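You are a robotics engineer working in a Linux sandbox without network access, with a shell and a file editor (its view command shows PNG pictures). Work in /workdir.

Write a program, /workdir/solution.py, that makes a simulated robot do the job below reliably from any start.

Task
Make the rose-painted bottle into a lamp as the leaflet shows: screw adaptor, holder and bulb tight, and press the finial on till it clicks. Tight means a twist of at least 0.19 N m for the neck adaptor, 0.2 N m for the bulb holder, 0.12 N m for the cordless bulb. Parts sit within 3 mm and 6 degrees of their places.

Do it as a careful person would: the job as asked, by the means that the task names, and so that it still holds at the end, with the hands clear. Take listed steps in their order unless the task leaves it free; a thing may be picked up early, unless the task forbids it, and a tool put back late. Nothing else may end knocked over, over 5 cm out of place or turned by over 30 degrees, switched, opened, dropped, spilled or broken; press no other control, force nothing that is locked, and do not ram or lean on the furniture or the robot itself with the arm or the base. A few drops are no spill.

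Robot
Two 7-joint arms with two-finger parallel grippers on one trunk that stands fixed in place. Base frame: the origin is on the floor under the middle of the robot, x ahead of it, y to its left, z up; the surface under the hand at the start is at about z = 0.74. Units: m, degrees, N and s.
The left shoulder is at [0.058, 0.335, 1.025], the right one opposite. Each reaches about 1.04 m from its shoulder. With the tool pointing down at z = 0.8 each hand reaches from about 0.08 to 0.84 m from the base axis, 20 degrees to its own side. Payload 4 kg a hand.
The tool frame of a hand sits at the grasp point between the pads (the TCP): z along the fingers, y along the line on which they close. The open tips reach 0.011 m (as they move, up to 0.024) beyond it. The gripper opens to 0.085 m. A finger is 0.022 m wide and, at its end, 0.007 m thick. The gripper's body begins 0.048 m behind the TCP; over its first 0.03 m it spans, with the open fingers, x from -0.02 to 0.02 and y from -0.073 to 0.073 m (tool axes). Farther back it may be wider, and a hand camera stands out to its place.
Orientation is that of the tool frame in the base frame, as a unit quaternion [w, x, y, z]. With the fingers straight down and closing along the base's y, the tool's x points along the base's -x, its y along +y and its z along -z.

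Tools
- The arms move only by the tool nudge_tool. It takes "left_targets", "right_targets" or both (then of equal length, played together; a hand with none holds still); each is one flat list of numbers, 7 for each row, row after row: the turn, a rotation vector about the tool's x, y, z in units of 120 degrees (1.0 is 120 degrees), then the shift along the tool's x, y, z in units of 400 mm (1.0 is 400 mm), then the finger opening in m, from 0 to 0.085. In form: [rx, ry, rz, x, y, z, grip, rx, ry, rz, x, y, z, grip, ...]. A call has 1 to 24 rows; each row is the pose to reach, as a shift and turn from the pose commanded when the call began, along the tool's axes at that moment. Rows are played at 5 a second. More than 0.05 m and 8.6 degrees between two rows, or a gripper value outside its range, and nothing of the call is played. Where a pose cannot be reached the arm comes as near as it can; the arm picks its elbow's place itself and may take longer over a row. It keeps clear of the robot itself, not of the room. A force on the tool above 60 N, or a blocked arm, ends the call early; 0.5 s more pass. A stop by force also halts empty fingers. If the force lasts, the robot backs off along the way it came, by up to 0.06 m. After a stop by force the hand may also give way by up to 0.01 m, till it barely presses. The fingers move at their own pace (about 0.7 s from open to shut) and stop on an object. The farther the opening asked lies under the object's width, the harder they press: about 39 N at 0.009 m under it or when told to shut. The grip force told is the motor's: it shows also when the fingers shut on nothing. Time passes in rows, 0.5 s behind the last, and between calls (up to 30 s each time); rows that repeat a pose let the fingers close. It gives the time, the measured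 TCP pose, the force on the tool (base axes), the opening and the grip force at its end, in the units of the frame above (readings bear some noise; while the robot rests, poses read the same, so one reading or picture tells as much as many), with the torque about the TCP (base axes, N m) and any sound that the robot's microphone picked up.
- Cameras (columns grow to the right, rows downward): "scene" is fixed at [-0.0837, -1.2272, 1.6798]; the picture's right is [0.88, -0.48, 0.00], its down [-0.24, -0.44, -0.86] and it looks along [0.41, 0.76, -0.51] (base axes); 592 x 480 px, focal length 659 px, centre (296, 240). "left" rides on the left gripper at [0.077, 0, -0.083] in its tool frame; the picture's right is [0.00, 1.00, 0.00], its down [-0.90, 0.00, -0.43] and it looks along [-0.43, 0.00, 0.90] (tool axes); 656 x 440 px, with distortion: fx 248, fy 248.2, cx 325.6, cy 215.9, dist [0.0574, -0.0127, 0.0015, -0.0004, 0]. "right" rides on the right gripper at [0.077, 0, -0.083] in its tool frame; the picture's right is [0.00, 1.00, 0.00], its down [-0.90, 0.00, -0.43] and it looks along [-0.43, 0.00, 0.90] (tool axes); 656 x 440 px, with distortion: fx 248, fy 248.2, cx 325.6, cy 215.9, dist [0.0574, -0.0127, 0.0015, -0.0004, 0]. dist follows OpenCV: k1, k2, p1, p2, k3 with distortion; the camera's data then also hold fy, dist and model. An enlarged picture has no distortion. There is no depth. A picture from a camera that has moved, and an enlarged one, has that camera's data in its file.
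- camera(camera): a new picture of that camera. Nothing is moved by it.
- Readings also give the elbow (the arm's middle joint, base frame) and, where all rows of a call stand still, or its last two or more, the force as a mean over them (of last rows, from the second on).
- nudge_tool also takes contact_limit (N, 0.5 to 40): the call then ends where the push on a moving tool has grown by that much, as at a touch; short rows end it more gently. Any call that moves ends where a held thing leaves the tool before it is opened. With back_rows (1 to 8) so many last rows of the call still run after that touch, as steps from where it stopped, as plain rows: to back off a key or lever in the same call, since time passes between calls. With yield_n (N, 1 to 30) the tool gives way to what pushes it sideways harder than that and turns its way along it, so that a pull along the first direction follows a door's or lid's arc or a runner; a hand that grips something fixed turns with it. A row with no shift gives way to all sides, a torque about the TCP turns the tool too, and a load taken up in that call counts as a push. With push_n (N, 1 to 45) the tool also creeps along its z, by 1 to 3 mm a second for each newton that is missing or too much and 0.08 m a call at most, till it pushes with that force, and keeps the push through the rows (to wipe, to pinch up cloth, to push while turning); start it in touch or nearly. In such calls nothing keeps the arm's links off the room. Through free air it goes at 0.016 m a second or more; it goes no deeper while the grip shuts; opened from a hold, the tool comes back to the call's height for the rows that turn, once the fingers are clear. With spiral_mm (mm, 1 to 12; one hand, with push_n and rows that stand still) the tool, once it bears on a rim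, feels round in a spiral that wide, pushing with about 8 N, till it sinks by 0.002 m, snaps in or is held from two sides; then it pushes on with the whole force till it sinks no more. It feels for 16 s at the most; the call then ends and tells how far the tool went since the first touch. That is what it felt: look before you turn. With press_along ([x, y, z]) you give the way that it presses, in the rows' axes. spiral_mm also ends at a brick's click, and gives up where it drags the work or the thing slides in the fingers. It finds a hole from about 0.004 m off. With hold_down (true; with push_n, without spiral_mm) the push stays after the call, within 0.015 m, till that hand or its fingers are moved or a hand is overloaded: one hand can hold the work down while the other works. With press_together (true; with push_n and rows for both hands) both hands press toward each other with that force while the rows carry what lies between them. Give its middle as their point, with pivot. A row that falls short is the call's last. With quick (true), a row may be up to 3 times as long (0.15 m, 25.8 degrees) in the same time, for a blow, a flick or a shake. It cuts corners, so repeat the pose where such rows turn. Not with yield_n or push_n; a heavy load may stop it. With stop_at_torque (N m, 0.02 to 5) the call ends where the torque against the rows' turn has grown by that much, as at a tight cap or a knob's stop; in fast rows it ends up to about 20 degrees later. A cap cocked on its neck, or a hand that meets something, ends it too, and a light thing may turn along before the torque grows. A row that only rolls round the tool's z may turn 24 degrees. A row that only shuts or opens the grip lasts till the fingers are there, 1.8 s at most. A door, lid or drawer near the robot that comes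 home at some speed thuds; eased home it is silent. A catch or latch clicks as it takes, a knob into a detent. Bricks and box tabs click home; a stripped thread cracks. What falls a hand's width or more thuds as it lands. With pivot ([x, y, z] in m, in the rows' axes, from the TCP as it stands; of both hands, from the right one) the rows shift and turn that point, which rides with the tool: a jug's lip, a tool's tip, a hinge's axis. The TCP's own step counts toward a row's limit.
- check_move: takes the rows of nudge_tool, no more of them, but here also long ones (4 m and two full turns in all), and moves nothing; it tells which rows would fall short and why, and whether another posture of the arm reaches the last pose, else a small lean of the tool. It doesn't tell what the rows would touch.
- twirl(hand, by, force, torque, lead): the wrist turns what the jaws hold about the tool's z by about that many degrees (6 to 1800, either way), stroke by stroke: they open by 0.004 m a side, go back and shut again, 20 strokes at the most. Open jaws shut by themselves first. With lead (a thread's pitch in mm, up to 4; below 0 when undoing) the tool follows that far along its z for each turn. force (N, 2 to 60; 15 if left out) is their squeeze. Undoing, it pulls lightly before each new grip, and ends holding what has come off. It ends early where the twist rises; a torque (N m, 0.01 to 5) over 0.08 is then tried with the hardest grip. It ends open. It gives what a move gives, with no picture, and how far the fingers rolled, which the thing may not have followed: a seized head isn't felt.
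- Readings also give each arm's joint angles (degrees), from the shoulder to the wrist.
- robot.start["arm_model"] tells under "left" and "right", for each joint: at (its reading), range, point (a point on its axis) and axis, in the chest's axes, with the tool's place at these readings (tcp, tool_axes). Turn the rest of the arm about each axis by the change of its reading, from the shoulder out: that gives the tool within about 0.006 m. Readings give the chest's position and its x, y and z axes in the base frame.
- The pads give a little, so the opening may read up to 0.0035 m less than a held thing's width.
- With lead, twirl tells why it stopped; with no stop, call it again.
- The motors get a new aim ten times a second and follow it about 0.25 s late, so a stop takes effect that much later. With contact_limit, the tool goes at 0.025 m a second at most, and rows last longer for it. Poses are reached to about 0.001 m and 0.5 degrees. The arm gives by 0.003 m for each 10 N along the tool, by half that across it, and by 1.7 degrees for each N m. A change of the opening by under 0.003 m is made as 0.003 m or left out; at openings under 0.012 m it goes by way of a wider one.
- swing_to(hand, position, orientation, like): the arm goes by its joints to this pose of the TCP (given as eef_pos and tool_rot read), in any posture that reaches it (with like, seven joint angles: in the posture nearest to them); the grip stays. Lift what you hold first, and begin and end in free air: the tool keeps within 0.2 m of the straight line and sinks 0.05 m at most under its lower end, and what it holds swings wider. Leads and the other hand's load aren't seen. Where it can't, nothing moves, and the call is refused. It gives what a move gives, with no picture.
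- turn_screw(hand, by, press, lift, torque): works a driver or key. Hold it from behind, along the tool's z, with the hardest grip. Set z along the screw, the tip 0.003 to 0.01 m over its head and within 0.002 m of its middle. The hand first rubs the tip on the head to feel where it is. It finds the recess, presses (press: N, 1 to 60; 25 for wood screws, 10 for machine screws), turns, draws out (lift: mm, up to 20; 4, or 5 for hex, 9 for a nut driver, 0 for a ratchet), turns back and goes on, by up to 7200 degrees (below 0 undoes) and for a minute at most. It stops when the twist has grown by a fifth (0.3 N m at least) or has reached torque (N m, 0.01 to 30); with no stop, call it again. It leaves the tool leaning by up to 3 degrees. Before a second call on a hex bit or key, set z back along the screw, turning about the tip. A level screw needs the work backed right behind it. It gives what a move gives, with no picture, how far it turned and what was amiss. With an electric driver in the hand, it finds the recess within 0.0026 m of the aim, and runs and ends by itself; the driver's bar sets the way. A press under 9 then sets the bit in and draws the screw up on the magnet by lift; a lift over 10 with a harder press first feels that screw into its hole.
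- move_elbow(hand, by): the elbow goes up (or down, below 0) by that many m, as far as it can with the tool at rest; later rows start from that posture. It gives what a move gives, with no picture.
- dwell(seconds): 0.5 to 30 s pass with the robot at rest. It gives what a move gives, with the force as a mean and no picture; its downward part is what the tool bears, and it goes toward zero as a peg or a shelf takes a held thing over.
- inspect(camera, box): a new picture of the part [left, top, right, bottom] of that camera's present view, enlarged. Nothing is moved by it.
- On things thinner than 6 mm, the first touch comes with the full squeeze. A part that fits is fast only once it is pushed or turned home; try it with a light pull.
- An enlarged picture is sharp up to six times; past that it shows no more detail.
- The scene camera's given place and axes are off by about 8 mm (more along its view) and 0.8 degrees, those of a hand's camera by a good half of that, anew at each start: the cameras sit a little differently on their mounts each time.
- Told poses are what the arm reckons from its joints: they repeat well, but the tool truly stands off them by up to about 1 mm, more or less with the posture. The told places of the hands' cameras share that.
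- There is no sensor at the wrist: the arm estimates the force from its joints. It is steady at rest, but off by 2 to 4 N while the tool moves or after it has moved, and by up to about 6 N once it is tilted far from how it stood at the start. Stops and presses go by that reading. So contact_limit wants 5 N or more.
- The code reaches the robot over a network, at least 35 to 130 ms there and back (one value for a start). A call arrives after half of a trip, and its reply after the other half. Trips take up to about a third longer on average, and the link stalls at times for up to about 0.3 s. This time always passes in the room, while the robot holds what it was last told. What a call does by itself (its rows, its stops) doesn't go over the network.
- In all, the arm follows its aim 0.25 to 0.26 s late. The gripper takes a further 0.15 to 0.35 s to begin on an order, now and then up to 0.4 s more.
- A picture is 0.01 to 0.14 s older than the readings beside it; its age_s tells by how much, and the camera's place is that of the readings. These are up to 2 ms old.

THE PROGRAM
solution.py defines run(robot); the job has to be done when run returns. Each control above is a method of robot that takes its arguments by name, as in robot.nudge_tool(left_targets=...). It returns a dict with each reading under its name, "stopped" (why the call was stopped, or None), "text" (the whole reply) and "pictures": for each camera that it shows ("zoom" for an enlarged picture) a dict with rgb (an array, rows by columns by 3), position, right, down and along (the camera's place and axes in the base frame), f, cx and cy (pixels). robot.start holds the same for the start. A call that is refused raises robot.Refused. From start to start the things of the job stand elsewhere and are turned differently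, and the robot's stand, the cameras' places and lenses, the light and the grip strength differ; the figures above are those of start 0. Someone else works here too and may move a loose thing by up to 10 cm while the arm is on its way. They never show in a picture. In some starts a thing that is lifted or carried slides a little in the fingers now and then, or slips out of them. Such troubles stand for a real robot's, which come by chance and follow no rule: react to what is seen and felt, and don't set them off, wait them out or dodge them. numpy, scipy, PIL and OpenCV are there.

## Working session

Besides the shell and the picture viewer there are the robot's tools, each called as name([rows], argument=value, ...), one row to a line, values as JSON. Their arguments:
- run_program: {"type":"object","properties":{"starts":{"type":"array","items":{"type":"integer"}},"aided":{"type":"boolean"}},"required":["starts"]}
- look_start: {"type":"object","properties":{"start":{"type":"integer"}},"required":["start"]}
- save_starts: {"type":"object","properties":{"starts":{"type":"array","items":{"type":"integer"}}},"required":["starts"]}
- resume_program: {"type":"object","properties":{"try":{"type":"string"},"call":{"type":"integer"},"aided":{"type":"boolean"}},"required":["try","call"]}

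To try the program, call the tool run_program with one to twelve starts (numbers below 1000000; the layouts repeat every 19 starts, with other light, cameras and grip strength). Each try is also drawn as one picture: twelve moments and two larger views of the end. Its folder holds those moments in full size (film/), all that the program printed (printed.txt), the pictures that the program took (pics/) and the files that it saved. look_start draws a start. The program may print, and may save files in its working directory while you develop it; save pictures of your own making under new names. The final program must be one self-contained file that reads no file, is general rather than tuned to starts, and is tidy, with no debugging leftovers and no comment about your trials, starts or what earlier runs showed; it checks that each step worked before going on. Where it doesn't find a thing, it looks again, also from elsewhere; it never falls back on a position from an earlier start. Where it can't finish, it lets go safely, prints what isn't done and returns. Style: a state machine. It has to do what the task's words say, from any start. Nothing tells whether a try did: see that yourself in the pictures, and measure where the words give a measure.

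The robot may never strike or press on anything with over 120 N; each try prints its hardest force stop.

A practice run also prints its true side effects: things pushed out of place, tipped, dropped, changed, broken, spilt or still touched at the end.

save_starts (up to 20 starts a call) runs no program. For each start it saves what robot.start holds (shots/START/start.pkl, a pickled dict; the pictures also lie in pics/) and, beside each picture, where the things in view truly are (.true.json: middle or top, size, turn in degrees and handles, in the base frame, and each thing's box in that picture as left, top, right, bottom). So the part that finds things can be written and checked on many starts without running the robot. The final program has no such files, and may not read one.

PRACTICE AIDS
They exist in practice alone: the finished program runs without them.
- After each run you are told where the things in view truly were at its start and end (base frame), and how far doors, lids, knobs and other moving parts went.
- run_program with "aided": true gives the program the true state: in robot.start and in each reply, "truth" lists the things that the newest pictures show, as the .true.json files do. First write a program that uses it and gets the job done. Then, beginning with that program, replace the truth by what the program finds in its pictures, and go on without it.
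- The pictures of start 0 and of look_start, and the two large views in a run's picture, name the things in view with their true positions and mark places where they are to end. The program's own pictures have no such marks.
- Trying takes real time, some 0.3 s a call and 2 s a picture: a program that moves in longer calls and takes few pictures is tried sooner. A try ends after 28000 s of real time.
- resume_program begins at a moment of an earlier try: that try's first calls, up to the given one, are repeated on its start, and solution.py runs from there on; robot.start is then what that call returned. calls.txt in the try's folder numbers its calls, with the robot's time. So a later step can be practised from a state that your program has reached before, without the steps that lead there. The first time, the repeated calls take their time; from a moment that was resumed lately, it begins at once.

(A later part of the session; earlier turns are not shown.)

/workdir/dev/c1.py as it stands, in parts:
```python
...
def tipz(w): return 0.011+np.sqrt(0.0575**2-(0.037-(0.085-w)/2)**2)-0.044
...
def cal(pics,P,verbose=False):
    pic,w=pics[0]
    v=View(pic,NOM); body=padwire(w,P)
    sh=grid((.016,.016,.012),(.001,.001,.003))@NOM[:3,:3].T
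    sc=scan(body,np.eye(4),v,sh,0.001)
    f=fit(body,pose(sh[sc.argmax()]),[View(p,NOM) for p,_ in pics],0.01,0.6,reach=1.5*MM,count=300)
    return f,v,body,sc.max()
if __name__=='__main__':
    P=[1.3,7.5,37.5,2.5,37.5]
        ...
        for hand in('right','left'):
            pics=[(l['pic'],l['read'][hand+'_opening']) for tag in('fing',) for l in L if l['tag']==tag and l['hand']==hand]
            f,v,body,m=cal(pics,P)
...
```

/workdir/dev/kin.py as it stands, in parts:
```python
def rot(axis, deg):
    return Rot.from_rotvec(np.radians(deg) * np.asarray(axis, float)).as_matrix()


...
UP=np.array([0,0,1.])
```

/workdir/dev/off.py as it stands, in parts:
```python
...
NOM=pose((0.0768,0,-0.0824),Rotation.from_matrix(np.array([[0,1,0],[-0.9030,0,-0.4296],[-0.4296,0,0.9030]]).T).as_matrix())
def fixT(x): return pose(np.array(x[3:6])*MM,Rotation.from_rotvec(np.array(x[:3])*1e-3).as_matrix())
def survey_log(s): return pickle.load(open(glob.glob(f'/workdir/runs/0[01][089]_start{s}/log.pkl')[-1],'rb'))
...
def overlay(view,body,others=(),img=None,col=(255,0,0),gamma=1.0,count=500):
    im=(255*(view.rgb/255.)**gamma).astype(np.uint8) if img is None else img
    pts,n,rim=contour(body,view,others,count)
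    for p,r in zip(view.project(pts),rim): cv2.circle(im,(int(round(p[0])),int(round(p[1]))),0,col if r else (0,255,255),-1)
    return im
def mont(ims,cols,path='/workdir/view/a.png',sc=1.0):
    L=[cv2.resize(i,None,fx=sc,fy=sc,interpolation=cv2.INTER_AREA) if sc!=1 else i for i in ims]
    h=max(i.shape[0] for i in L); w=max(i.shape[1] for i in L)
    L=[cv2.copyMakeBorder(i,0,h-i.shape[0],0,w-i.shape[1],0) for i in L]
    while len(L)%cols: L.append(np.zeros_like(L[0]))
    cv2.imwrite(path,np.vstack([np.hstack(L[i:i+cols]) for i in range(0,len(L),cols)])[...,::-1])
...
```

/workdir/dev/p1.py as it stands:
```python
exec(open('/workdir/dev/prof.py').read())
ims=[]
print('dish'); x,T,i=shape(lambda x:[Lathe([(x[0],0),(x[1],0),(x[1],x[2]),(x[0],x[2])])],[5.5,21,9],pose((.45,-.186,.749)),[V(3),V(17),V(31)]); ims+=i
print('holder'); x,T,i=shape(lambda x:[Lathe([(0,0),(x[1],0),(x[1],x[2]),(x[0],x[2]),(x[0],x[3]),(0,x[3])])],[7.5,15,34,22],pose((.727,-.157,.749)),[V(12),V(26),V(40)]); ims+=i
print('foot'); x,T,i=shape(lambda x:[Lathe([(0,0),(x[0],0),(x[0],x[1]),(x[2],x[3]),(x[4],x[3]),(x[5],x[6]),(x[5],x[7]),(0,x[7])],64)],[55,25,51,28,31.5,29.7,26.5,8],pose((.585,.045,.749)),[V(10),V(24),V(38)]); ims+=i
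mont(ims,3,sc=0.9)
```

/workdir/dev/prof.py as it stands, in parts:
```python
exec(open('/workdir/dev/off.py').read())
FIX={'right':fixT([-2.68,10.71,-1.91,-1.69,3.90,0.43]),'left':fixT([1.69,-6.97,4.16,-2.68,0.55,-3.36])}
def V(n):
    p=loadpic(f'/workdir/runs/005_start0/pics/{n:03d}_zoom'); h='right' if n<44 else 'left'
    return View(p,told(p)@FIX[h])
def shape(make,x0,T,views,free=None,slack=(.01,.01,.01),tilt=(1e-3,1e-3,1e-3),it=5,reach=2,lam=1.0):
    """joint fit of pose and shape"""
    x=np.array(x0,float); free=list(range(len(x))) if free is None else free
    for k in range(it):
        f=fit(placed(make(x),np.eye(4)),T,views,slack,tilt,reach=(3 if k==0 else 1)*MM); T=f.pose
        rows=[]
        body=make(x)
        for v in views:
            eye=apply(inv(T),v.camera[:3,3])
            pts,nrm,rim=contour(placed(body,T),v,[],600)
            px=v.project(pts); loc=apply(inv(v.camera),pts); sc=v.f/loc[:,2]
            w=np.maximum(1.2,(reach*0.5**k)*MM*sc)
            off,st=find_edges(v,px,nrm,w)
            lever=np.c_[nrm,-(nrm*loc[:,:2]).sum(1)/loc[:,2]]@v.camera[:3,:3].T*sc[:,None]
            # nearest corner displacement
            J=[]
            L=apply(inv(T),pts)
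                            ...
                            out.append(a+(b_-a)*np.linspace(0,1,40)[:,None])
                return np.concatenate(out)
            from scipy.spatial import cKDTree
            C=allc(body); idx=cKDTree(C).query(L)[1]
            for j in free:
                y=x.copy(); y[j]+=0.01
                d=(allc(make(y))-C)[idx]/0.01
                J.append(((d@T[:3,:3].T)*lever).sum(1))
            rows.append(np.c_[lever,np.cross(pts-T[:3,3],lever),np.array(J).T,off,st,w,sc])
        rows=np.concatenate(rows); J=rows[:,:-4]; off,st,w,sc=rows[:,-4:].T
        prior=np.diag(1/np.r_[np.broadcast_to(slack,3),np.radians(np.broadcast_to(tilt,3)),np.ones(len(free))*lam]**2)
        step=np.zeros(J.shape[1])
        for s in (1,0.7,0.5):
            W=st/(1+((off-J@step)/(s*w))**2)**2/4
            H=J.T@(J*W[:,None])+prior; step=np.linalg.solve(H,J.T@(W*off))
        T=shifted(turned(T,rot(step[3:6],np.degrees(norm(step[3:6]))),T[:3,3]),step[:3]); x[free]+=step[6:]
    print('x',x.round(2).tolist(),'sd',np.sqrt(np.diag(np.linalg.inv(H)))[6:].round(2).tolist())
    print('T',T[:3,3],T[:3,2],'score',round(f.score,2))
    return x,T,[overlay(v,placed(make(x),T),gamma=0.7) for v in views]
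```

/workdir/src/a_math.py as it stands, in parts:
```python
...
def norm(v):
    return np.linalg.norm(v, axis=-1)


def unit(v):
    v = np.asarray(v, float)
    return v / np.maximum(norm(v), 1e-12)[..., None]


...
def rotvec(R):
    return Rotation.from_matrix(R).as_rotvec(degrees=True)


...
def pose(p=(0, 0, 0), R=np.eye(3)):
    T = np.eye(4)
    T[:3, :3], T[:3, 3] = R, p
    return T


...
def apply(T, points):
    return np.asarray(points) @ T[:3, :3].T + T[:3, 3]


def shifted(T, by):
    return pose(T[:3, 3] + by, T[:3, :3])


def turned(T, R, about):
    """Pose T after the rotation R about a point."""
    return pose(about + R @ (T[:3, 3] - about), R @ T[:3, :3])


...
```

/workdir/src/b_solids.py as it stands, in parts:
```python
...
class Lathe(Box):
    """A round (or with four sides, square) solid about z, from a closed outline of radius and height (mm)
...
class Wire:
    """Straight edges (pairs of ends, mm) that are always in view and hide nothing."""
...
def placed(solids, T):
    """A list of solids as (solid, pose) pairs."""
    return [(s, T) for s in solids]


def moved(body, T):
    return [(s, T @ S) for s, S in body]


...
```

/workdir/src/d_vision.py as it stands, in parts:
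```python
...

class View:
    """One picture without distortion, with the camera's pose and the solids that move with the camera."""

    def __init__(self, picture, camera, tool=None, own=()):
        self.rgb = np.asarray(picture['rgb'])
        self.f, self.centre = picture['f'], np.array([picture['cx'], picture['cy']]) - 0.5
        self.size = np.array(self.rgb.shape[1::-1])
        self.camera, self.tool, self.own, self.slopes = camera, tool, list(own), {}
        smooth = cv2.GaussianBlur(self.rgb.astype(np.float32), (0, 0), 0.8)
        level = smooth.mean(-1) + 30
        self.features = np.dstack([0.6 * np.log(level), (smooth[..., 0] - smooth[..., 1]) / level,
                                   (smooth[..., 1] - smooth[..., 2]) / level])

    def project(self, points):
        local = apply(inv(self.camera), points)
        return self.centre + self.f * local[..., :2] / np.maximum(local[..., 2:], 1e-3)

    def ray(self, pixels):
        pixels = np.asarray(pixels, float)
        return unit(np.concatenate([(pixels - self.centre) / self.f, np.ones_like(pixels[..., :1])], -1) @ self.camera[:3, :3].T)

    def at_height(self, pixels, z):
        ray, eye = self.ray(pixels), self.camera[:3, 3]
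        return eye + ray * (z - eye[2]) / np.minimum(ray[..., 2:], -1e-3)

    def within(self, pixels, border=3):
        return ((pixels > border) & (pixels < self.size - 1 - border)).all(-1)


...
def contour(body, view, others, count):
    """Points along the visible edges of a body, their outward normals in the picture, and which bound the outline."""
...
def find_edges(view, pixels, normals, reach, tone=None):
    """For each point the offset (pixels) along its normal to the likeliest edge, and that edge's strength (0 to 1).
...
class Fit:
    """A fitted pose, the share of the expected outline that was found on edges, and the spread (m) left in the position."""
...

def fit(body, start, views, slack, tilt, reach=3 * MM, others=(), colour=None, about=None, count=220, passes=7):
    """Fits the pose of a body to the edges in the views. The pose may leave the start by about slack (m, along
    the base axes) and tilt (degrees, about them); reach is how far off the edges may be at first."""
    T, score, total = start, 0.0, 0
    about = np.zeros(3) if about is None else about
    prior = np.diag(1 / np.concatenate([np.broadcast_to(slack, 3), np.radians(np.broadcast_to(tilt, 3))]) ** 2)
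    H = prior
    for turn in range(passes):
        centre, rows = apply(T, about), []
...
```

View /workdir/view/a.png

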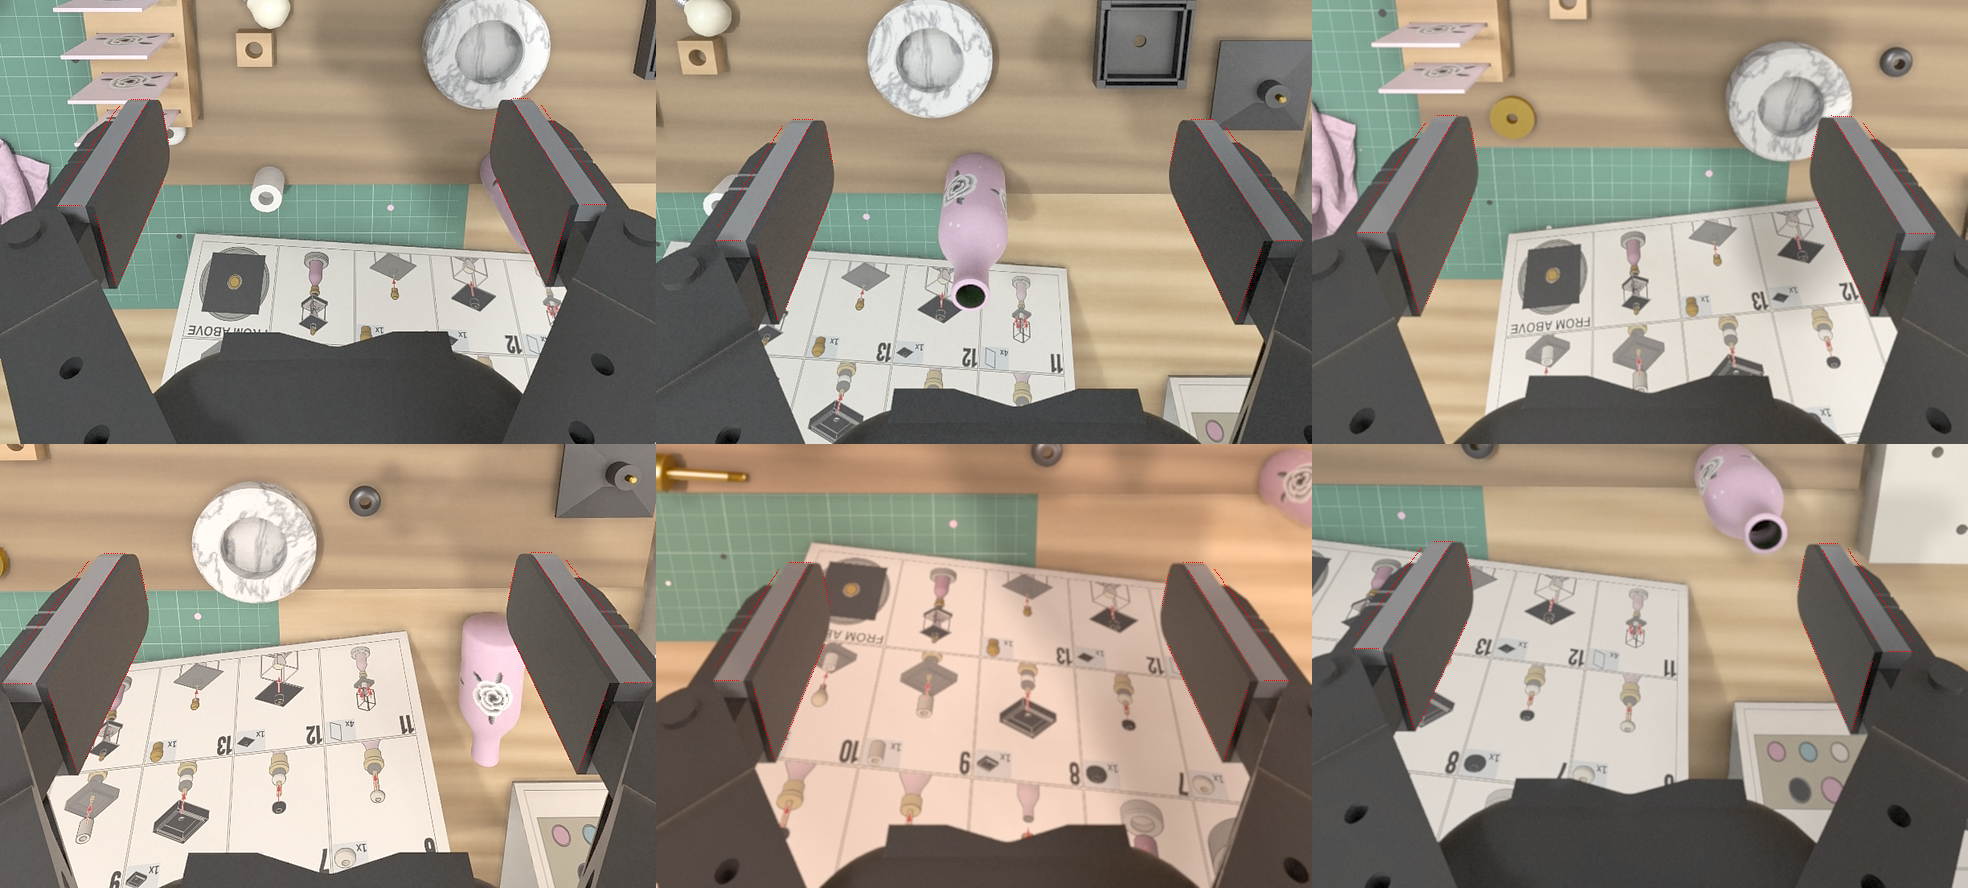

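```bash
cd /workdir && cat > dev/c2.py <<'EOF'
exec(open('/workdir/dev/c1.py').read().split("if __name__")[0])
from scipy.optimize import least_squares
from scipy.sparse import lil_matrix
def segs(w,P):
    t=tipz(w)/MM; h=w/2/MM; S=[]
    for s in (1,-1):
        S+=[[(-11,s*h,t-35),(-11,s*(h+P[10]),t-7)],[(-5,s*(h+P[10]),t),(5,s*(h+P[10]),t)],
            [(P[11],s*(h+P[0]),t-35),(P[11],s*(h+P[0]+P[10]),t-6)],[(P[11],s*(h+P[1]),t-35),(P[11],s*(h+P[1]+P[10]),t-6)],
            [(11,s*(h+2),t-P[2]),(11,s*(h+6),t-P[2])],[(10.3,s*(h+1.5),t-P[3]),(10.3,s*(h+6),t-P[3])],
            [(-10,s*h,t-P[4]),(9,s*h,t-P[4])],
            [(P[5],s*(P[7]+1),P[6]),(P[5],s*(P[8]-1),P[6])],[(P[5],s*2,P[6]-P[9]*(1-2/P[7])),(P[5],s*(P[7]-1),P[6]-P[9]/P[7])],
            [(P[5],s*P[8],P[6]-0.5),(P[5],s*P[8],P[6]-4)]]
    return np.array(S)
# first guess of the palm from start 0 right
L=survey_log(0); l=[l for l in L if l['tag']=='fing'][0]
f,v,body,m=cal([(l['pic'],0.0853)],[1.3,6.6,37.5,2.5,37.5]); v.camera=inv(f.pose)@NOM
for px in [(224,333),(286,333),(342,344),(390,332),(450,332),(221,356)]:
    r=v.ray(px); e=v.camera[:3,3]; print([( (e+r*(z-e[2])/r[2])/MM).round(1) for z in (-.048,-.055)])
C=[]
for s in range(19):
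    for l in survey_log(s):
        if l['tag']=='fing':
            w=l['read'][l['hand']+'_opening']; f,v,body,m=cal([(l['pic'],w)],[1.3,6.6,37.5,2.5,37.5])
            F=inv(NOM)@inv(f.pose)@NOM; C.append([v,w,np.r_[np.radians(rotvec(F[:3,:3]))*1e3,F[:3,3]*1e3]])
r=View(l['pic'],NOM)
P=np.array([1.3,6.6,37.5,2.5,37.5,-17,-48,10,20.5,2.5,0,11.])
v=C[0][0]; v.camera=NOM@fixT(C[0][2]); r=v.ray((224,333)); e=v.camera[:3,3]; a=(e+r*(-.05-e[2])/r[2])/MM; P[5],P[6],P[8]=a[0],a[2],abs(a[1]); P[7]=P[8]*0.47
U=np.linspace(0,1,9)[:,None]
def pts(w,P): S=segs(w,P)*MM; return (S[:,None,0]+(S[:,None,1]-S[:,None,0])*U).reshape(-1,3),np.repeat(S[:,1]-S[:,0],9,0)
X=np.array([c[2] for c in C])
for it,reach in enumerate((7,4,2.5,1.5,1.5)):
    O=[]
    for (v,w,_),x in zip(C,X):
        v.camera=NOM@fixT(x); p,d=pts(w,P); px=v.project(p); n=unit((v.project(p+1e-3*d)-px)[:,::-1]*(1,-1))
        palm=(np.arange(len(p))//9%10>=7)
        o,st=find_edges(v,px,n,np.where(palm,reach,min(reach,2.5))); st=st*v.within(px,6); O.append((px+o[:,None]*n,n,st))
    def res(y):
        out=[]
        for k,((v,w,_),(px,n,st)) in enumerate(zip(C,O)):
            x=y[12+6*k:18+6*k]; v.camera=NOM@fixT(x)
            out+=[((v.project(pts(w,y[:12])[0])-px)*n).sum(1)*st,x/[5,5,5,3,3,6]*0.7]
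        return np.concatenate(out)
    sp=lil_matrix((186*38,12+6*38)); sp[:,:12]=1
    for k in range(38): sp[186*k:186*k+186,12+6*k:18+6*k]=1
    r=least_squares(res,np.r_[P,X.ravel()],jac_sparsity=sp,loss='cauchy',f_scale=max(reach/3,0.6),max_nfev=12,x_scale='jac'); P=r.x[:12]; X=r.x[12:].reshape(-1,6)
    print(P.round(2),np.median(np.abs(r.fun)).round(3),X.mean(0).round(1),X.std(0).round(1))
print(X[:2].round(1)); R=r.fun.reshape(38,186)[:,:180].reshape(38,2,10,9); print(np.median(R,(0,3)).round(2)); print(np.median(R,3).std(0).round(2))
pickle.dump((P,X),open('dev/mounts.pkl','wb'))
ims=[]
for k in (0,1,28,29):
    v,w,_=C[k]; v.camera=NOM@fixT(X[k]); ims.append(overlay(v,[(Wire(segs(w,P)),np.eye(4))],gamma=0.6))
mont(ims,2)
EOF
time python dev/c2.py
```

```text
[array([  8.7, -15.5, -48. ]), array([ 19.9, -13.1, -55. ])]
[array([  8.7,  -6.8, -48. ]), array([ 19.8,  -5.9, -55. ])]
[array([  6.1,   1.1, -48. ]), array([ 17.7,   0.7, -55. ])]
[array([  8.8,   7.8, -48. ]), array([ 19.9,   6.3, -55. ])]
[array([  8.7,  16.3, -48. ]), array([ 19.8,  13.3, -55. ])]
[array([  3.5, -16.4, -48. ]), array([ 15.4, -13.9, -55. ])]
[  1.37   6.51  37.58   2.67  37.47  12.21 -49.73   7.32  14.9    2.06   0.03  10.98] 0.259 [-1.4  0.4 -0.4  0.7 -0.3 -1.1] [2.3 2.7 4.8 2.8 3.1 5.9]
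[  1.38   6.51  37.59   2.71  37.48  12.2  -49.72   7.58  14.88   2.07   0.04  10.97] 0.245 [-1.4  0.5 -0.4  0.7 -0.3 -1.1] [2.4 2.8 4.9 2.8 3.1 5.9]
[  1.37   6.51  37.58   2.72  37.47  12.19 -49.7    7.62  14.87   2.05   0.05  10.97] 0.211 [-1.4  0.5 -0.5  0.7 -0.3 -1.1] [2.5 2.9 5.  2.8 3.1 5.9]
[  1.37   6.51  37.59   2.74  37.47  12.18 -49.7    7.66  14.87   2.05   0.05  10.98] 0.186 [-1.3  0.5 -0.5  0.7 -0.3 -1.1] [2.6 3.  5.  2.8 3.1 5.9]
[  1.37   6.51  37.59   2.74  37.46  12.17 -49.69   7.64  14.87   2.05   0.05  10.98] 0.18 [-1.3  0.5 -0.6  0.6 -0.3 -1.1] [2.7 3.1 5.1 2.8 3.1 5.9]
[[-4.5  7.7 -0.2 -1.4  4.3 -6. ]
 [-1.9 -4.8  1.8 -3.6  0.7 -0.9]]
[[ 0.03  0.1  -0.01 -0.01 -0.01  0.09 -0.03  0.    0.    0.  ]
 [-0.06 -0.13  0.01 -0.03  0.    0.06  0.02 -0.    0.    0.  ]]
[[0.15 1.1  0.18 0.09 0.38 0.67 0.42 0.24 0.24 0.38]
 [0.17 0.97 0.15 0.12 0.45 0.66 0.4  0.18 0.24 0.5 ]]
real	0m8.233s
user	0m7.963s
sys	0m0.503s
```

```bash
cd /workdir && python - <<'EOF'
s=open('dev/c2.py').read()
a=s.index("    sp=lil_matrix"); b=s.index("    print(P.round(2)")
s=s[:a]+'''    y=np.r_[P,X.ravel()]
    for _ in range(3):
        r0=res(y); J=np.zeros((len(r0),len(y)))
        for j in range(12): d=np.zeros(len(y)); d[j]=1e-3; J[:,j]=(res(y+d)-r0)/1e-3
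        for j in range(6):
            d=np.zeros(len(y)); d[12+j::6]=1e-3; g=(res(y+d)-r0)/1e-3
            for k in range(38): J[186*k:186*k+186,12+6*k+j]=g[186*k:186*k+186]
        W=1/(1+(r0/max(reach/2,0.8))**2); W[np.arange(len(W))%186>=180]=1
        y=y-np.linalg.solve(J.T@(J*W[:,None])+1e-3*np.eye(len(y)),J.T@(W*r0))
    P=y[:12]; X=y[12:].reshape(-1,6)
    class r: fun=res(y)
'''+s[b:]
s=s.replace("(7,4,2.5,1.5,1.5)","(7,7,4,2.5,1.5,1.5)")
open('dev/c2.py','w').write(s)
EOF
time python dev/c2.py | tail -12
```

```text
[  1.37   6.49  37.49   2.57  37.27  10.54 -48.71   7.59  15.26   2.09  -0.06  10.94] 0.176 [-1.8  0.7 -0.6  0.6 -0.3 -0.9] [6.7 4.3 5.  2.9 3.2 5.9]
[  1.32   6.44  37.49   2.55  37.28  10.01 -48.41   7.88  15.38   2.12  -0.05  11.02] 0.163 [-1.8  0.7 -0.6  0.6 -0.3 -0.9] [7.  4.2 5.2 2.9 3.2 5.9]
[  1.34   6.45  37.48   2.53  37.24  10.11 -48.46   7.88  15.32   2.12  -0.05  10.99] 0.145 [-1.2  0.8 -0.7  0.6 -0.2 -0.9] [6.9 4.1 5.3 2.9 3.2 5.9]
[  1.37   6.5   37.5    2.54  37.23  10.01 -48.43   7.89  15.33   2.12  -0.03  10.93] 0.131 [-0.4  0.9 -0.7  0.6 -0.1 -1. ] [6.3 4.1 5.3 2.9 3.2 5.9]
[  1.39   6.52  37.5    2.56  37.22   9.97 -48.41   7.89  15.33   2.12  -0.03  10.9 ] 0.123 [ 0.1  0.8 -0.7  0.6 -0.1 -1. ] [5.4 4.  5.3 2.9 3.2 5.9]
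[  1.4    6.53  37.48   2.57  37.21   9.96 -48.38   7.89  15.34   2.12  -0.03  10.89] 0.119 [ 0.2  0.8 -0.8  0.6 -0.1 -1. ] [4.7 4.1 5.3 2.9 3.1 5.9]
[[-5.3  9.3 -0.7 -1.6  4.3 -6. ]
 [ 0.9 -5.1  2.1 -3.5  1.  -0.8]]
[[ 0.02  0.01  0.02  0.02 -0.05  0.08 -0.    0.    0.    0.  ]
 [-0.01 -0.01  0.   -0.04 -0.02  0.13 -0.   -0.01 -0.    0.  ]]
[[0.13 0.57 0.14 0.09 0.25 0.7  0.18 0.16 0.12 0.23]
 [0.17 0.44 0.14 0.11 0.61 0.54 0.39 0.09 0.09 0.17]]
real	0m5.670s
user	0m6.906s
sys	0m0.468s
```

```bash
cd /workdir
python - <<'EOF'
s=open('/workdir/src/d_vision.py').read()
a=s.index("def fit(body")
s=s[:a]+'''def fit(body, start, views, slack, tilt, reach=3 * MM, others=(), tone=None, about=(0, 0, 0), count=200, passes=7):
    """Fits the pose of a body to the edges in the views. The pose may leave the start by about slack (m, along
    the base axes) and tilt (degrees, about them); reach is how far off the edges may be at first.
    Among several views each camera may be off by a little."""
    T, n = start, len(views)
    play = np.full(3 * n, CAMERA_PLAY if n > 1 else 1e-6)
    prior = np.diag(1 / np.concatenate([np.broadcast_to(slack, 3), np.radians(np.broadcast_to(tilt, 3)), play]) ** 2)
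    offsets = np.zeros((n, 3))
    for turn in range(passes):
        centre, rows = apply(T, about), []
        for k, view in enumerate(views):
            points, normals, rim = contour(moved(body, shifted(T, offsets[k])), view, others, count)
            if len(points) < 6:
                continue
            local = apply(inv(view.camera), points)
            scale = view.f / local[:, 2]
            fine = np.maximum(1.2, 0.25 * MM * scale)
            width = fine * np.maximum(reach * scale / fine, 1) ** max(1 - turn / (passes - 2), 0)
            gap, strength = find_edges(view, view.project(points), normals, width, tone and (tone(view), rim))
            lever = np.c_[normals, -(normals * local[:, :2]).sum(1) / local[:, 2]] @ view.camera[:3, :3].T * scale[:, None]
            rows.append(np.c_[lever, np.cross(points - centre, lever), np.kron(np.eye(n)[k], lever),
                              gap, strength * np.where(rim, 1, 0.6), width, fine, rim])
        if not rows:
            return Fit(T, 0.0, 0, 1.0)
        rows = np.concatenate(rows)
        J, (gap, strength, width, fine, rim) = rows[:, :-5], rows[:, -5:].T
        drift = np.r_[centre - apply(start, about), np.radians(rotvec(T[:3, :3] @ start[:3, :3].T)), offsets.ravel()]
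        step = np.zeros(len(prior))
        for narrow in (1.0, 0.6, 0.4):
            weight = strength / (1 + ((gap - J @ step) / (narrow * width)) ** 2) ** 2 / (2 * width * fine)
            H = J.T @ (J * weight[:, None]) + prior
            step = np.linalg.solve(H, J.T @ (weight * gap) - prior @ drift)
        T = shifted(turned(T, rot(step[3:6], np.degrees(norm(step[3:6]))), centre), step[:3])
        offsets = offsets + step[6:].reshape(n, 3)
    score = (rim * strength * np.exp(-0.5 * ((gap - J @ step) / fine) ** 2)).sum() / max(rim.sum(), 1)
    return Fit(T, float(score), int(rim.sum()), float(np.sqrt(np.linalg.eigvalsh(np.linalg.inv(H)[:3, :3]).max())))
'''
s=s.replace("class View:","CAMERA_PLAY = 0.7 * MM\n\n\nclass View:",1)
open('/workdir/src/d_vision.py','w').write(s.rstrip()+'\n\n\n')
s=open('/workdir/dev/prof.py').read()
s=s.replace("fixT([-2.68,10.71,-1.91,-1.69,3.90,0.43])","fixT([-5.3,9.3,-0.7,-1.6,4.3,-6.0])").replace("fixT([1.69,-6.97,4.16,-2.68,0.55,-3.36])","fixT([0.9,-5.1,2.1,-3.5,1.0,-0.8])")
# per-view play in the shape fit
s=s.replace("    for k in range(it):\n        f=fit(placed(make(x),np.eye(4)),T,views,slack,tilt,reach=(3 if k==0 else 1)*MM); T=f.pose\n","    f=fit(placed(make(x),np.eye(4)),T,views,slack,tilt,reach=4*MM,passes=12); T=f.pose; C0=[v.camera.copy() for v in views]; D=np.zeros((len(views),3))\n    for k in range(it):\n")
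s=s.replace("        for v in views:\n            eye","        for iv,v in enumerate(views):\n            v.camera=shifted(C0[iv],-D[iv])\n            eye")
s=s.replace("np.array(J).T,off,st,w,sc]","np.array(J).T,np.kron(np.eye(len(views))[iv],lever),off,st,w,sc]")
s=s.replace("np.ones(len(free))*lam]**2)","np.ones(len(free))*lam,np.full(D.size,0.0005)]**2); dr=np.r_[np.zeros(6),(x-x0)[free],D.ravel()]")
s=s.replace("J.T@(W*off))","J.T@(W*off)-prior@dr)").replace("x[free]+=step[6:]","x[free]+=step[6:6+len(free)]; D+=step[6+len(free):].reshape(-1,3)").replace("[6:].round(2)","[6:6+len(free)].round(2)").replace("'score',round(f.score,2))","'score',round(f.score,2),'D',(D*1e3).round(1).tolist())").replace("it=5,reach=2","it=7,reach=2")
open('/workdir/dev/prof.py','w').write(s)
EOF
cat >> dev/p1.py <<'EOF'
ims=[]
def lying(c,yaw,tilt,h):
    R=rot(UP,yaw)@rot(Y,tilt); return pose(np.array(c)-R[:,2]*h/2,R)
print('adaptor'); x,T,i=shape(lambda x:[Lathe([(0,x[5]),(x[4],x[5]),(x[4],0.7),(x[4]+.7,0),(x[0],0),(x[0],x[1]),(x[2],x[1]),(x[2],x[6]),(x[3],x[6]),(x[3],x[7]-1),(x[3]-1,x[7]),(0,x[7])])],[17.5,17,5,4.5,14.3,14,66,80],lying((.455,-.079,.756),-2,93,.08),[V(6),V(19),V(33)],tilt=3); ims+=i
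Z=[13,16,21,27,33,39,44,48]
print('bulb'); x,T,i=shape(lambda x:[Lathe([(0,0),(x[0],0),(x[1],x[2]),(x[1],x[3])]+[(r,z if k else x[3]) for k,(r,z) in enumerate(zip(x[5:],Z))]+[(0,x[4])])],[4,6.8,2,13,50,8,9.5,13,16.5,17.5,16,12.5,7],lying((.543,-.157,.762),19,72,.05),[V(8),V(21),V(36)],tilt=10); ims+=i
print('finial'); x,T,i=shape(lambda x:[Lathe([(0,0),(x[0],0),(x[0],x[1]),(x[2],x[3]),(x[4],x[5]),(x[6],x[7]),(0,x[8])])],[7.8,9.5,10,16,8,21,4,24,25],lying((.425,.3,.754),0,52,.025),[V(46),V(55),V(64)],tilt=10); ims+=i
mont(ims,3,'/workdir/view/b.png',sc=0.9)
EOF
python dev/p1.py
```

```text
dish
x [5.52, 21.12, 7.07] sd [0.03, 0.05, 0.06]
T [ 0.4517 -0.1848  0.75  ] [-0. -0.  1.] score 0.76 D [[0.1, 0.0, -0.0], [-0.2, -0.3, -0.1], [0.1, 0.2, 0.1]]
holder
x [7.48, 15.05, 33.62, 21.62] sd [0.04, 0.06, 0.15, 0.17]
T [ 0.7293 -0.1556  0.7484] [-0. -0.  1.] score 0.78 D [[0.2, -0.5, -0.0], [-0.3, -0.0, -0.1], [0.1, 0.6, 0.1]]
foot
x [55.08, 23.34, 51.15, 27.38, 31.46, 29.72, 25.61, 8.36] sd [0.11, 0.2, 0.33, 0.24, 0.33, 0.11, 0.23, 0.34]
T [0.5865 0.0465 0.7494] [-0. -0.  1.] score 0.69 D [[0.4, -0.2, -0.5], [-0.3, -0.3, -0.2], [-0.1, 0.5, 0.7]]
adaptor
x [17.56, 17.08, 4.85, 4.76, 14.24, 14.03, 66.16, 80.52] sd [0.05, 0.07, 0.04, 0.07, 0.07, 0.31, 0.15, 0.19]
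T [ 0.4158 -0.0738  0.7579] [ 0.9933 -0.1013 -0.0549] score 0.78 D [[0.4, -0.1, -0.1], [-0.4, -0.5, -0.4], [0.0, 0.6, 0.5]]
bulb
x [4.33, 6.56, 2.39, 11.95, 50.03, 7.35, 8.19, 13.37, 16.93, 17.67, 15.85, 12.86, 6.33] sd [0.51, 0.14, 0.43, 0.2, 0.89, 0.18, 0.27, 0.18, 0.12, 0.11, 0.12, 0.2, 0.38]
T [ 0.5273 -0.1686  0.754 ] [0.6591 0.6704 0.3408] score 0.39 D [[0.3, -0.3, -0.0], [-0.2, -0.2, -0.5], [-0.1, 0.5, 0.5]]
finial
x [7.89, 8.81, 10.63, 16.8, 7.07, 22.98, 3.81, 24.32, 25.36] sd [0.04, 0.24, 0.09, 0.1, 0.12, 0.14, 0.68, 0.26, 0.16]
T [0.4171 0.2995 0.7462] [ 0.7742 -0.0008  0.633 ] score 0.69 D [[0.3, 0.1, -0.0], [0.1, -0.2, -0.2], [-0.4, 0.1, 0.2]]
```

View /workdir/view/b.png

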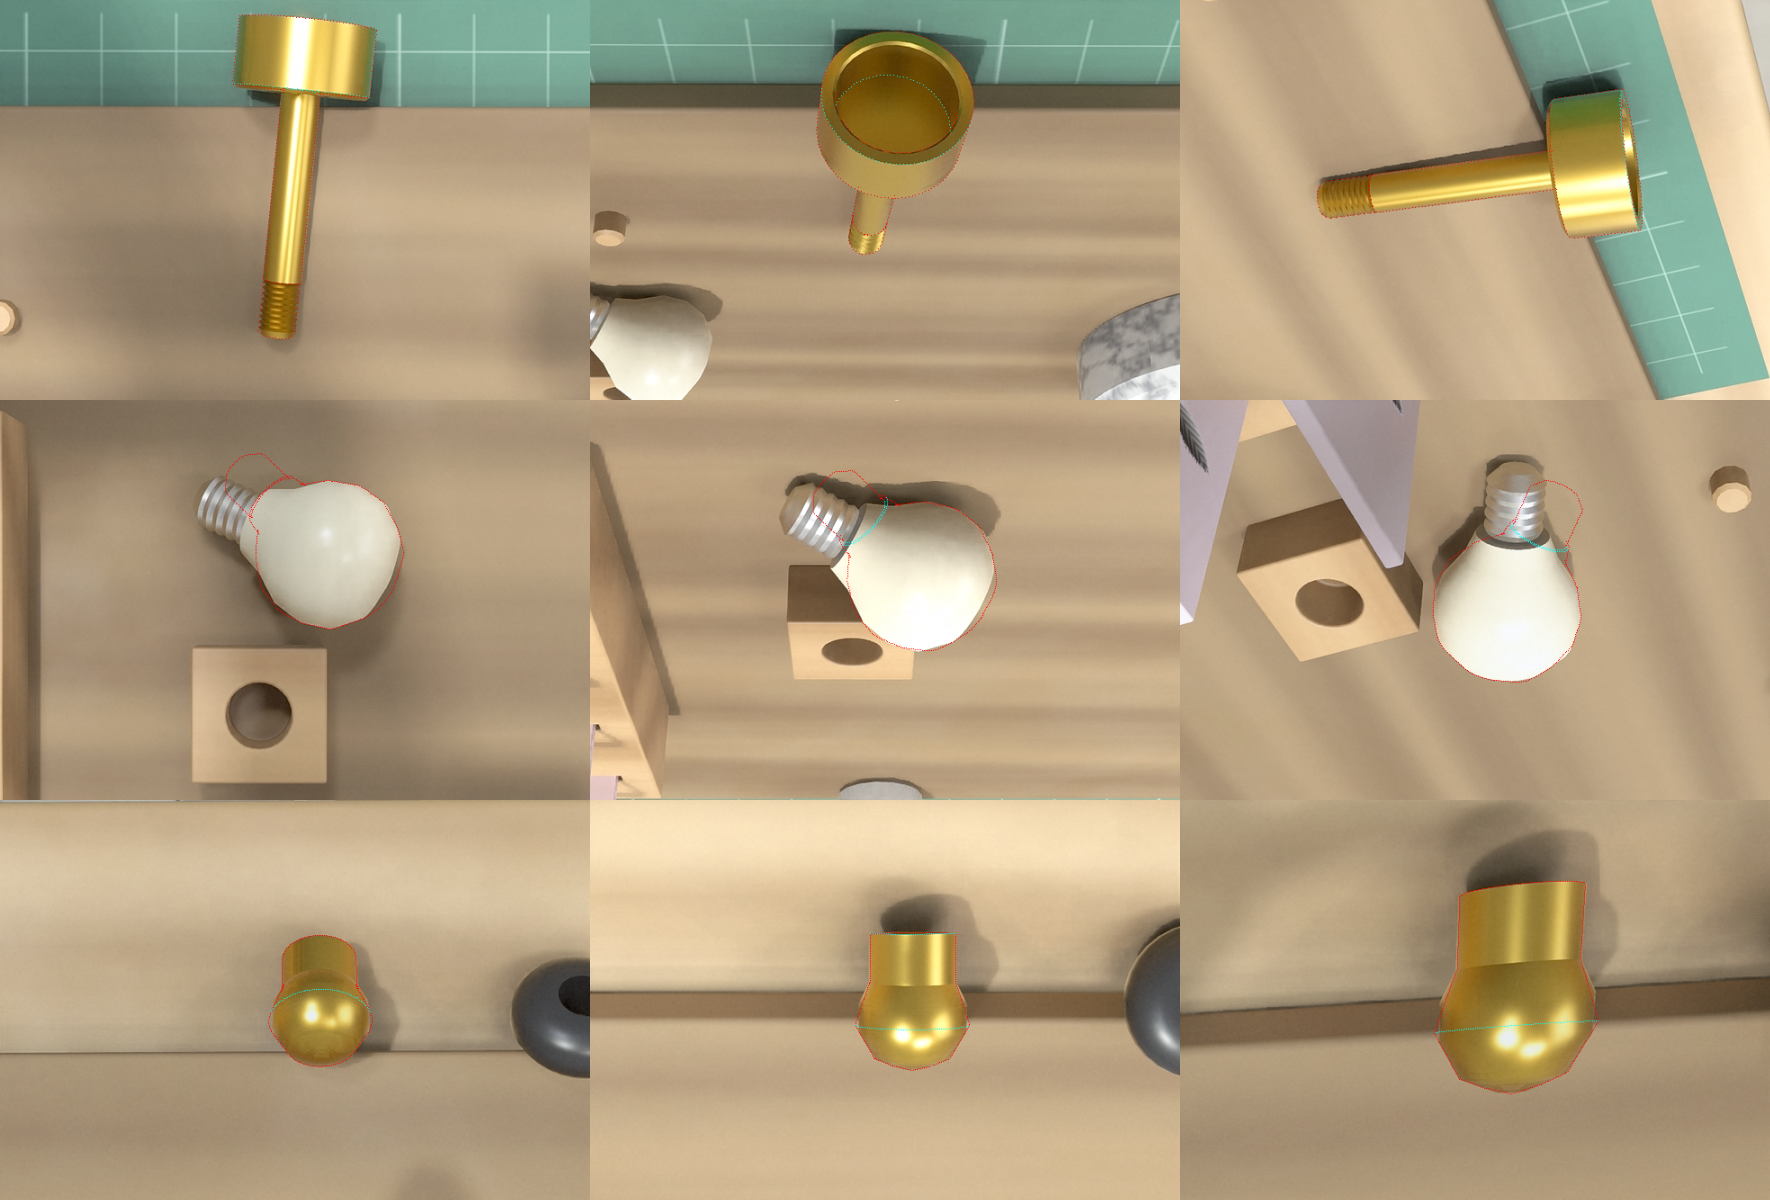

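```bash
cd /workdir && cat > dev/p4.py <<'EOF'
exec(open('/workdir/dev/prof.py').read())
ims=[]
def lying(c,yaw,tilt,h):
    R=rot(UP,yaw)@rot(Y,tilt); return pose(np.array(c)-R[:,2]*h/2,R)
Z=[16,21,27,33,39,44,48]
print('bulb'); x,T,i=shape(lambda x:[Lathe([(0,0),(x[0],0),(x[1],x[2]),(x[1],x[3]),(x[5],x[3])]+[(r,z) for k,(r,z) in enumerate(zip(x[6:],Z))]+[(0,x[4])])],[4,6.8,2,13,50,8,9.5,13,16.5,17.5,16,12.5,7],lying((.5445,-.1555,.762),66,72,.05),[V(8),V(21),V(36)],tilt=10); ims+=i[1:]
print('finial'); x,T,i=shape(lambda x:[Lathe([(0,0),(x[0],0),(x[0],x[1]),(x[2],x[3]),(x[4],x[5]),(x[6],x[7]),(x[8],x[9]),(0,x[10])])],[7.9,9.5,10,15,10,17.5,7.2,22.7,3,24.8,25.2],lying((.426,.3,.754),0,52,.025),[V(46),V(55),V(64)],tilt=10); ims+=i[2:]
print('bead'); x,T,i=shape(lambda x:[Lathe([(x[0],0),(x[1],0),(x[2],1.5),(x[3],4),(x[4],x[5]/2),(x[3],x[5]-4),(x[2],x[5]-1.5),(x[1],x[5]),(x[0],x[5])])],[5.5,7.5,11.5,14,14.5,13],pose((.452,.054,.749)),[V(48),V(58),V(67)]); ims+=i
ZB=[92,100,108,116,124]
print('bottle'); x,T,i=shape(lambda x:[Lathe([(0,0),(x[0],0),(x[1],x[2]),(x[1],84)]+list(zip(x[7:],ZB))+[(x[3],132),(x[3],x[4]-1),(x[5],x[4]),(x[5],150),(x[6],150),(x[6],130),(0,130)])],[26,29,3,12,145,13.3,10,28,24,18,14,12.5],pose((.717,.085,.749)),[V(74),V(76)],lam=2); ims+=i
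def base(x):
    o,a,b,c,h,h2,fl,hole,cb=x
    S=[Lathe([(c,fl-1),(o,0),(o,h),(a,h),(a,fl),(b,fl),(b,h2),(c,h2)][0:0]+[(c,0),(o,0),(o,h),(a,h),(a,fl),(b,fl),(b,h2),(c,h2)],4),Lathe([(hole,0),(hole+3,0),(hole+3,fl),(hole,fl)])]
    return S
print('base'); x,T,i=shape(base,[41,38,34,31.3,18,16,3.5,5.5,33],pose((.574,.236,.749)),[V(51),V(60),V(69)],tilt=(1e-3,1e-3,3)); ims+=i[1:]
def roof(x):
    o,z0,z1,t,z2,k,z3,p,z4=x
    return [Lathe([(0,z0),(o,z0),(o,z1),(t,z2),(0,z2)],4),Lathe([(0,z2),(k,z2),(k,z3),(p,z3),(p,z4-.8),(p-.8,z4),(0,z4)])]
print('roof'); x,T,i=shape(roof,[44,6,9,12,22,11,33,2.8,41],pose((.616,.351,.749)),[V(53),V(62),V(71)],tilt=(1e-3,1e-3,3),slack=(.01,.01,.0005),lam=2); ims+=i[1:]
mont(ims,3,'/workdir/view/b.png',sc=0.9)
EOF
python dev/p4.py
```

```text
bulb
x [5.08, 6.65, 1.53, 12.36, 50.43, 8.46, 10.03, 12.96, 16.53, 17.51, 16.29, 12.22, 6.44] sd [0.41, 0.06, 0.32, 0.17, 0.37, 0.08, 0.14, 0.15, 0.11, 0.08, 0.11, 0.22, 0.36]
T [ 0.5355 -0.1747  0.7552] [0.3991 0.864  0.3069] score 0.54 D [[0.4, -0.2, -0.0], [-0.4, -0.3, -0.4], [0.0, 0.5, 0.5]]
finial
x [7.88, 9.07, 9.79, 13.23, 9.95, 18.06, 7.02, 23.06, 2.54, 24.85, 25.25] sd [0.04, 0.18, 0.08, 0.26, 0.07, 0.17, 0.11, 0.13, 0.52, 0.2, 0.15]
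T [0.4172 0.2996 0.746 ] [ 0.7754 -0.0005  0.6315] score 0.81 D [[0.2, 0.1, -0.0], [0.2, -0.2, -0.2], [-0.4, 0.1, 0.3]]
bead
x [5.5, 7.5, 12.31, 14.25, 14.53, 13.03] sd [0.03, 1.0, 0.09, 0.06, 0.04, 0.12]
T [0.4528 0.0519 0.7494] [0. 0. 1.] score 0.71 D [[0.4, 0.5, 0.1], [-0.0, -0.3, -0.1], [-0.4, -0.2, -0.0]]
bottle
x [26.72, 29.16, 2.67, 12.9, 144.8, 13.54, 9.33, 27.7, 23.9, 19.1, 14.9, 12.97] sd [0.54, 0.09, 0.52, 0.12, 0.81, 0.21, 0.5, 0.23, 0.23, 0.23, 0.23, 0.21]
T [0.7178 0.0829 0.7507] [-0. -0.  1.] score 0.67 D [[0.2, -0.1, -0.1], [-0.2, 0.1, 0.1]]
base
x [40.89, 37.98, 34.34, 31.47, 17.45, 16.35, 3.4, 5.58, 33.0] sd [0.09, 0.09, 0.09, 0.08, 0.13, 0.14, 0.24, 0.12, 1.0]
T [0.5749 0.2342 0.7498] [-0. -0.  1.] score 0.58 D [[-0.1, 0.5, -0.1], [-0.2, -0.4, -0.1], [0.3, -0.1, 0.3]]
roof
x [44.09, 7.01, 10.04, 11.94, 19.24, 11.02, 33.14, 2.87, 41.11] sd [0.09, 0.58, 0.58, 0.61, 0.58, 0.06, 0.56, 0.09, 0.6]
T [0.6169 0.3494 0.7496] [-0.  0.  1.] score 0.76 D [[0.2, 0.4, -0.6], [-0.1, -0.4, -0.1], [-0.0, 0.1, 0.6]]
```

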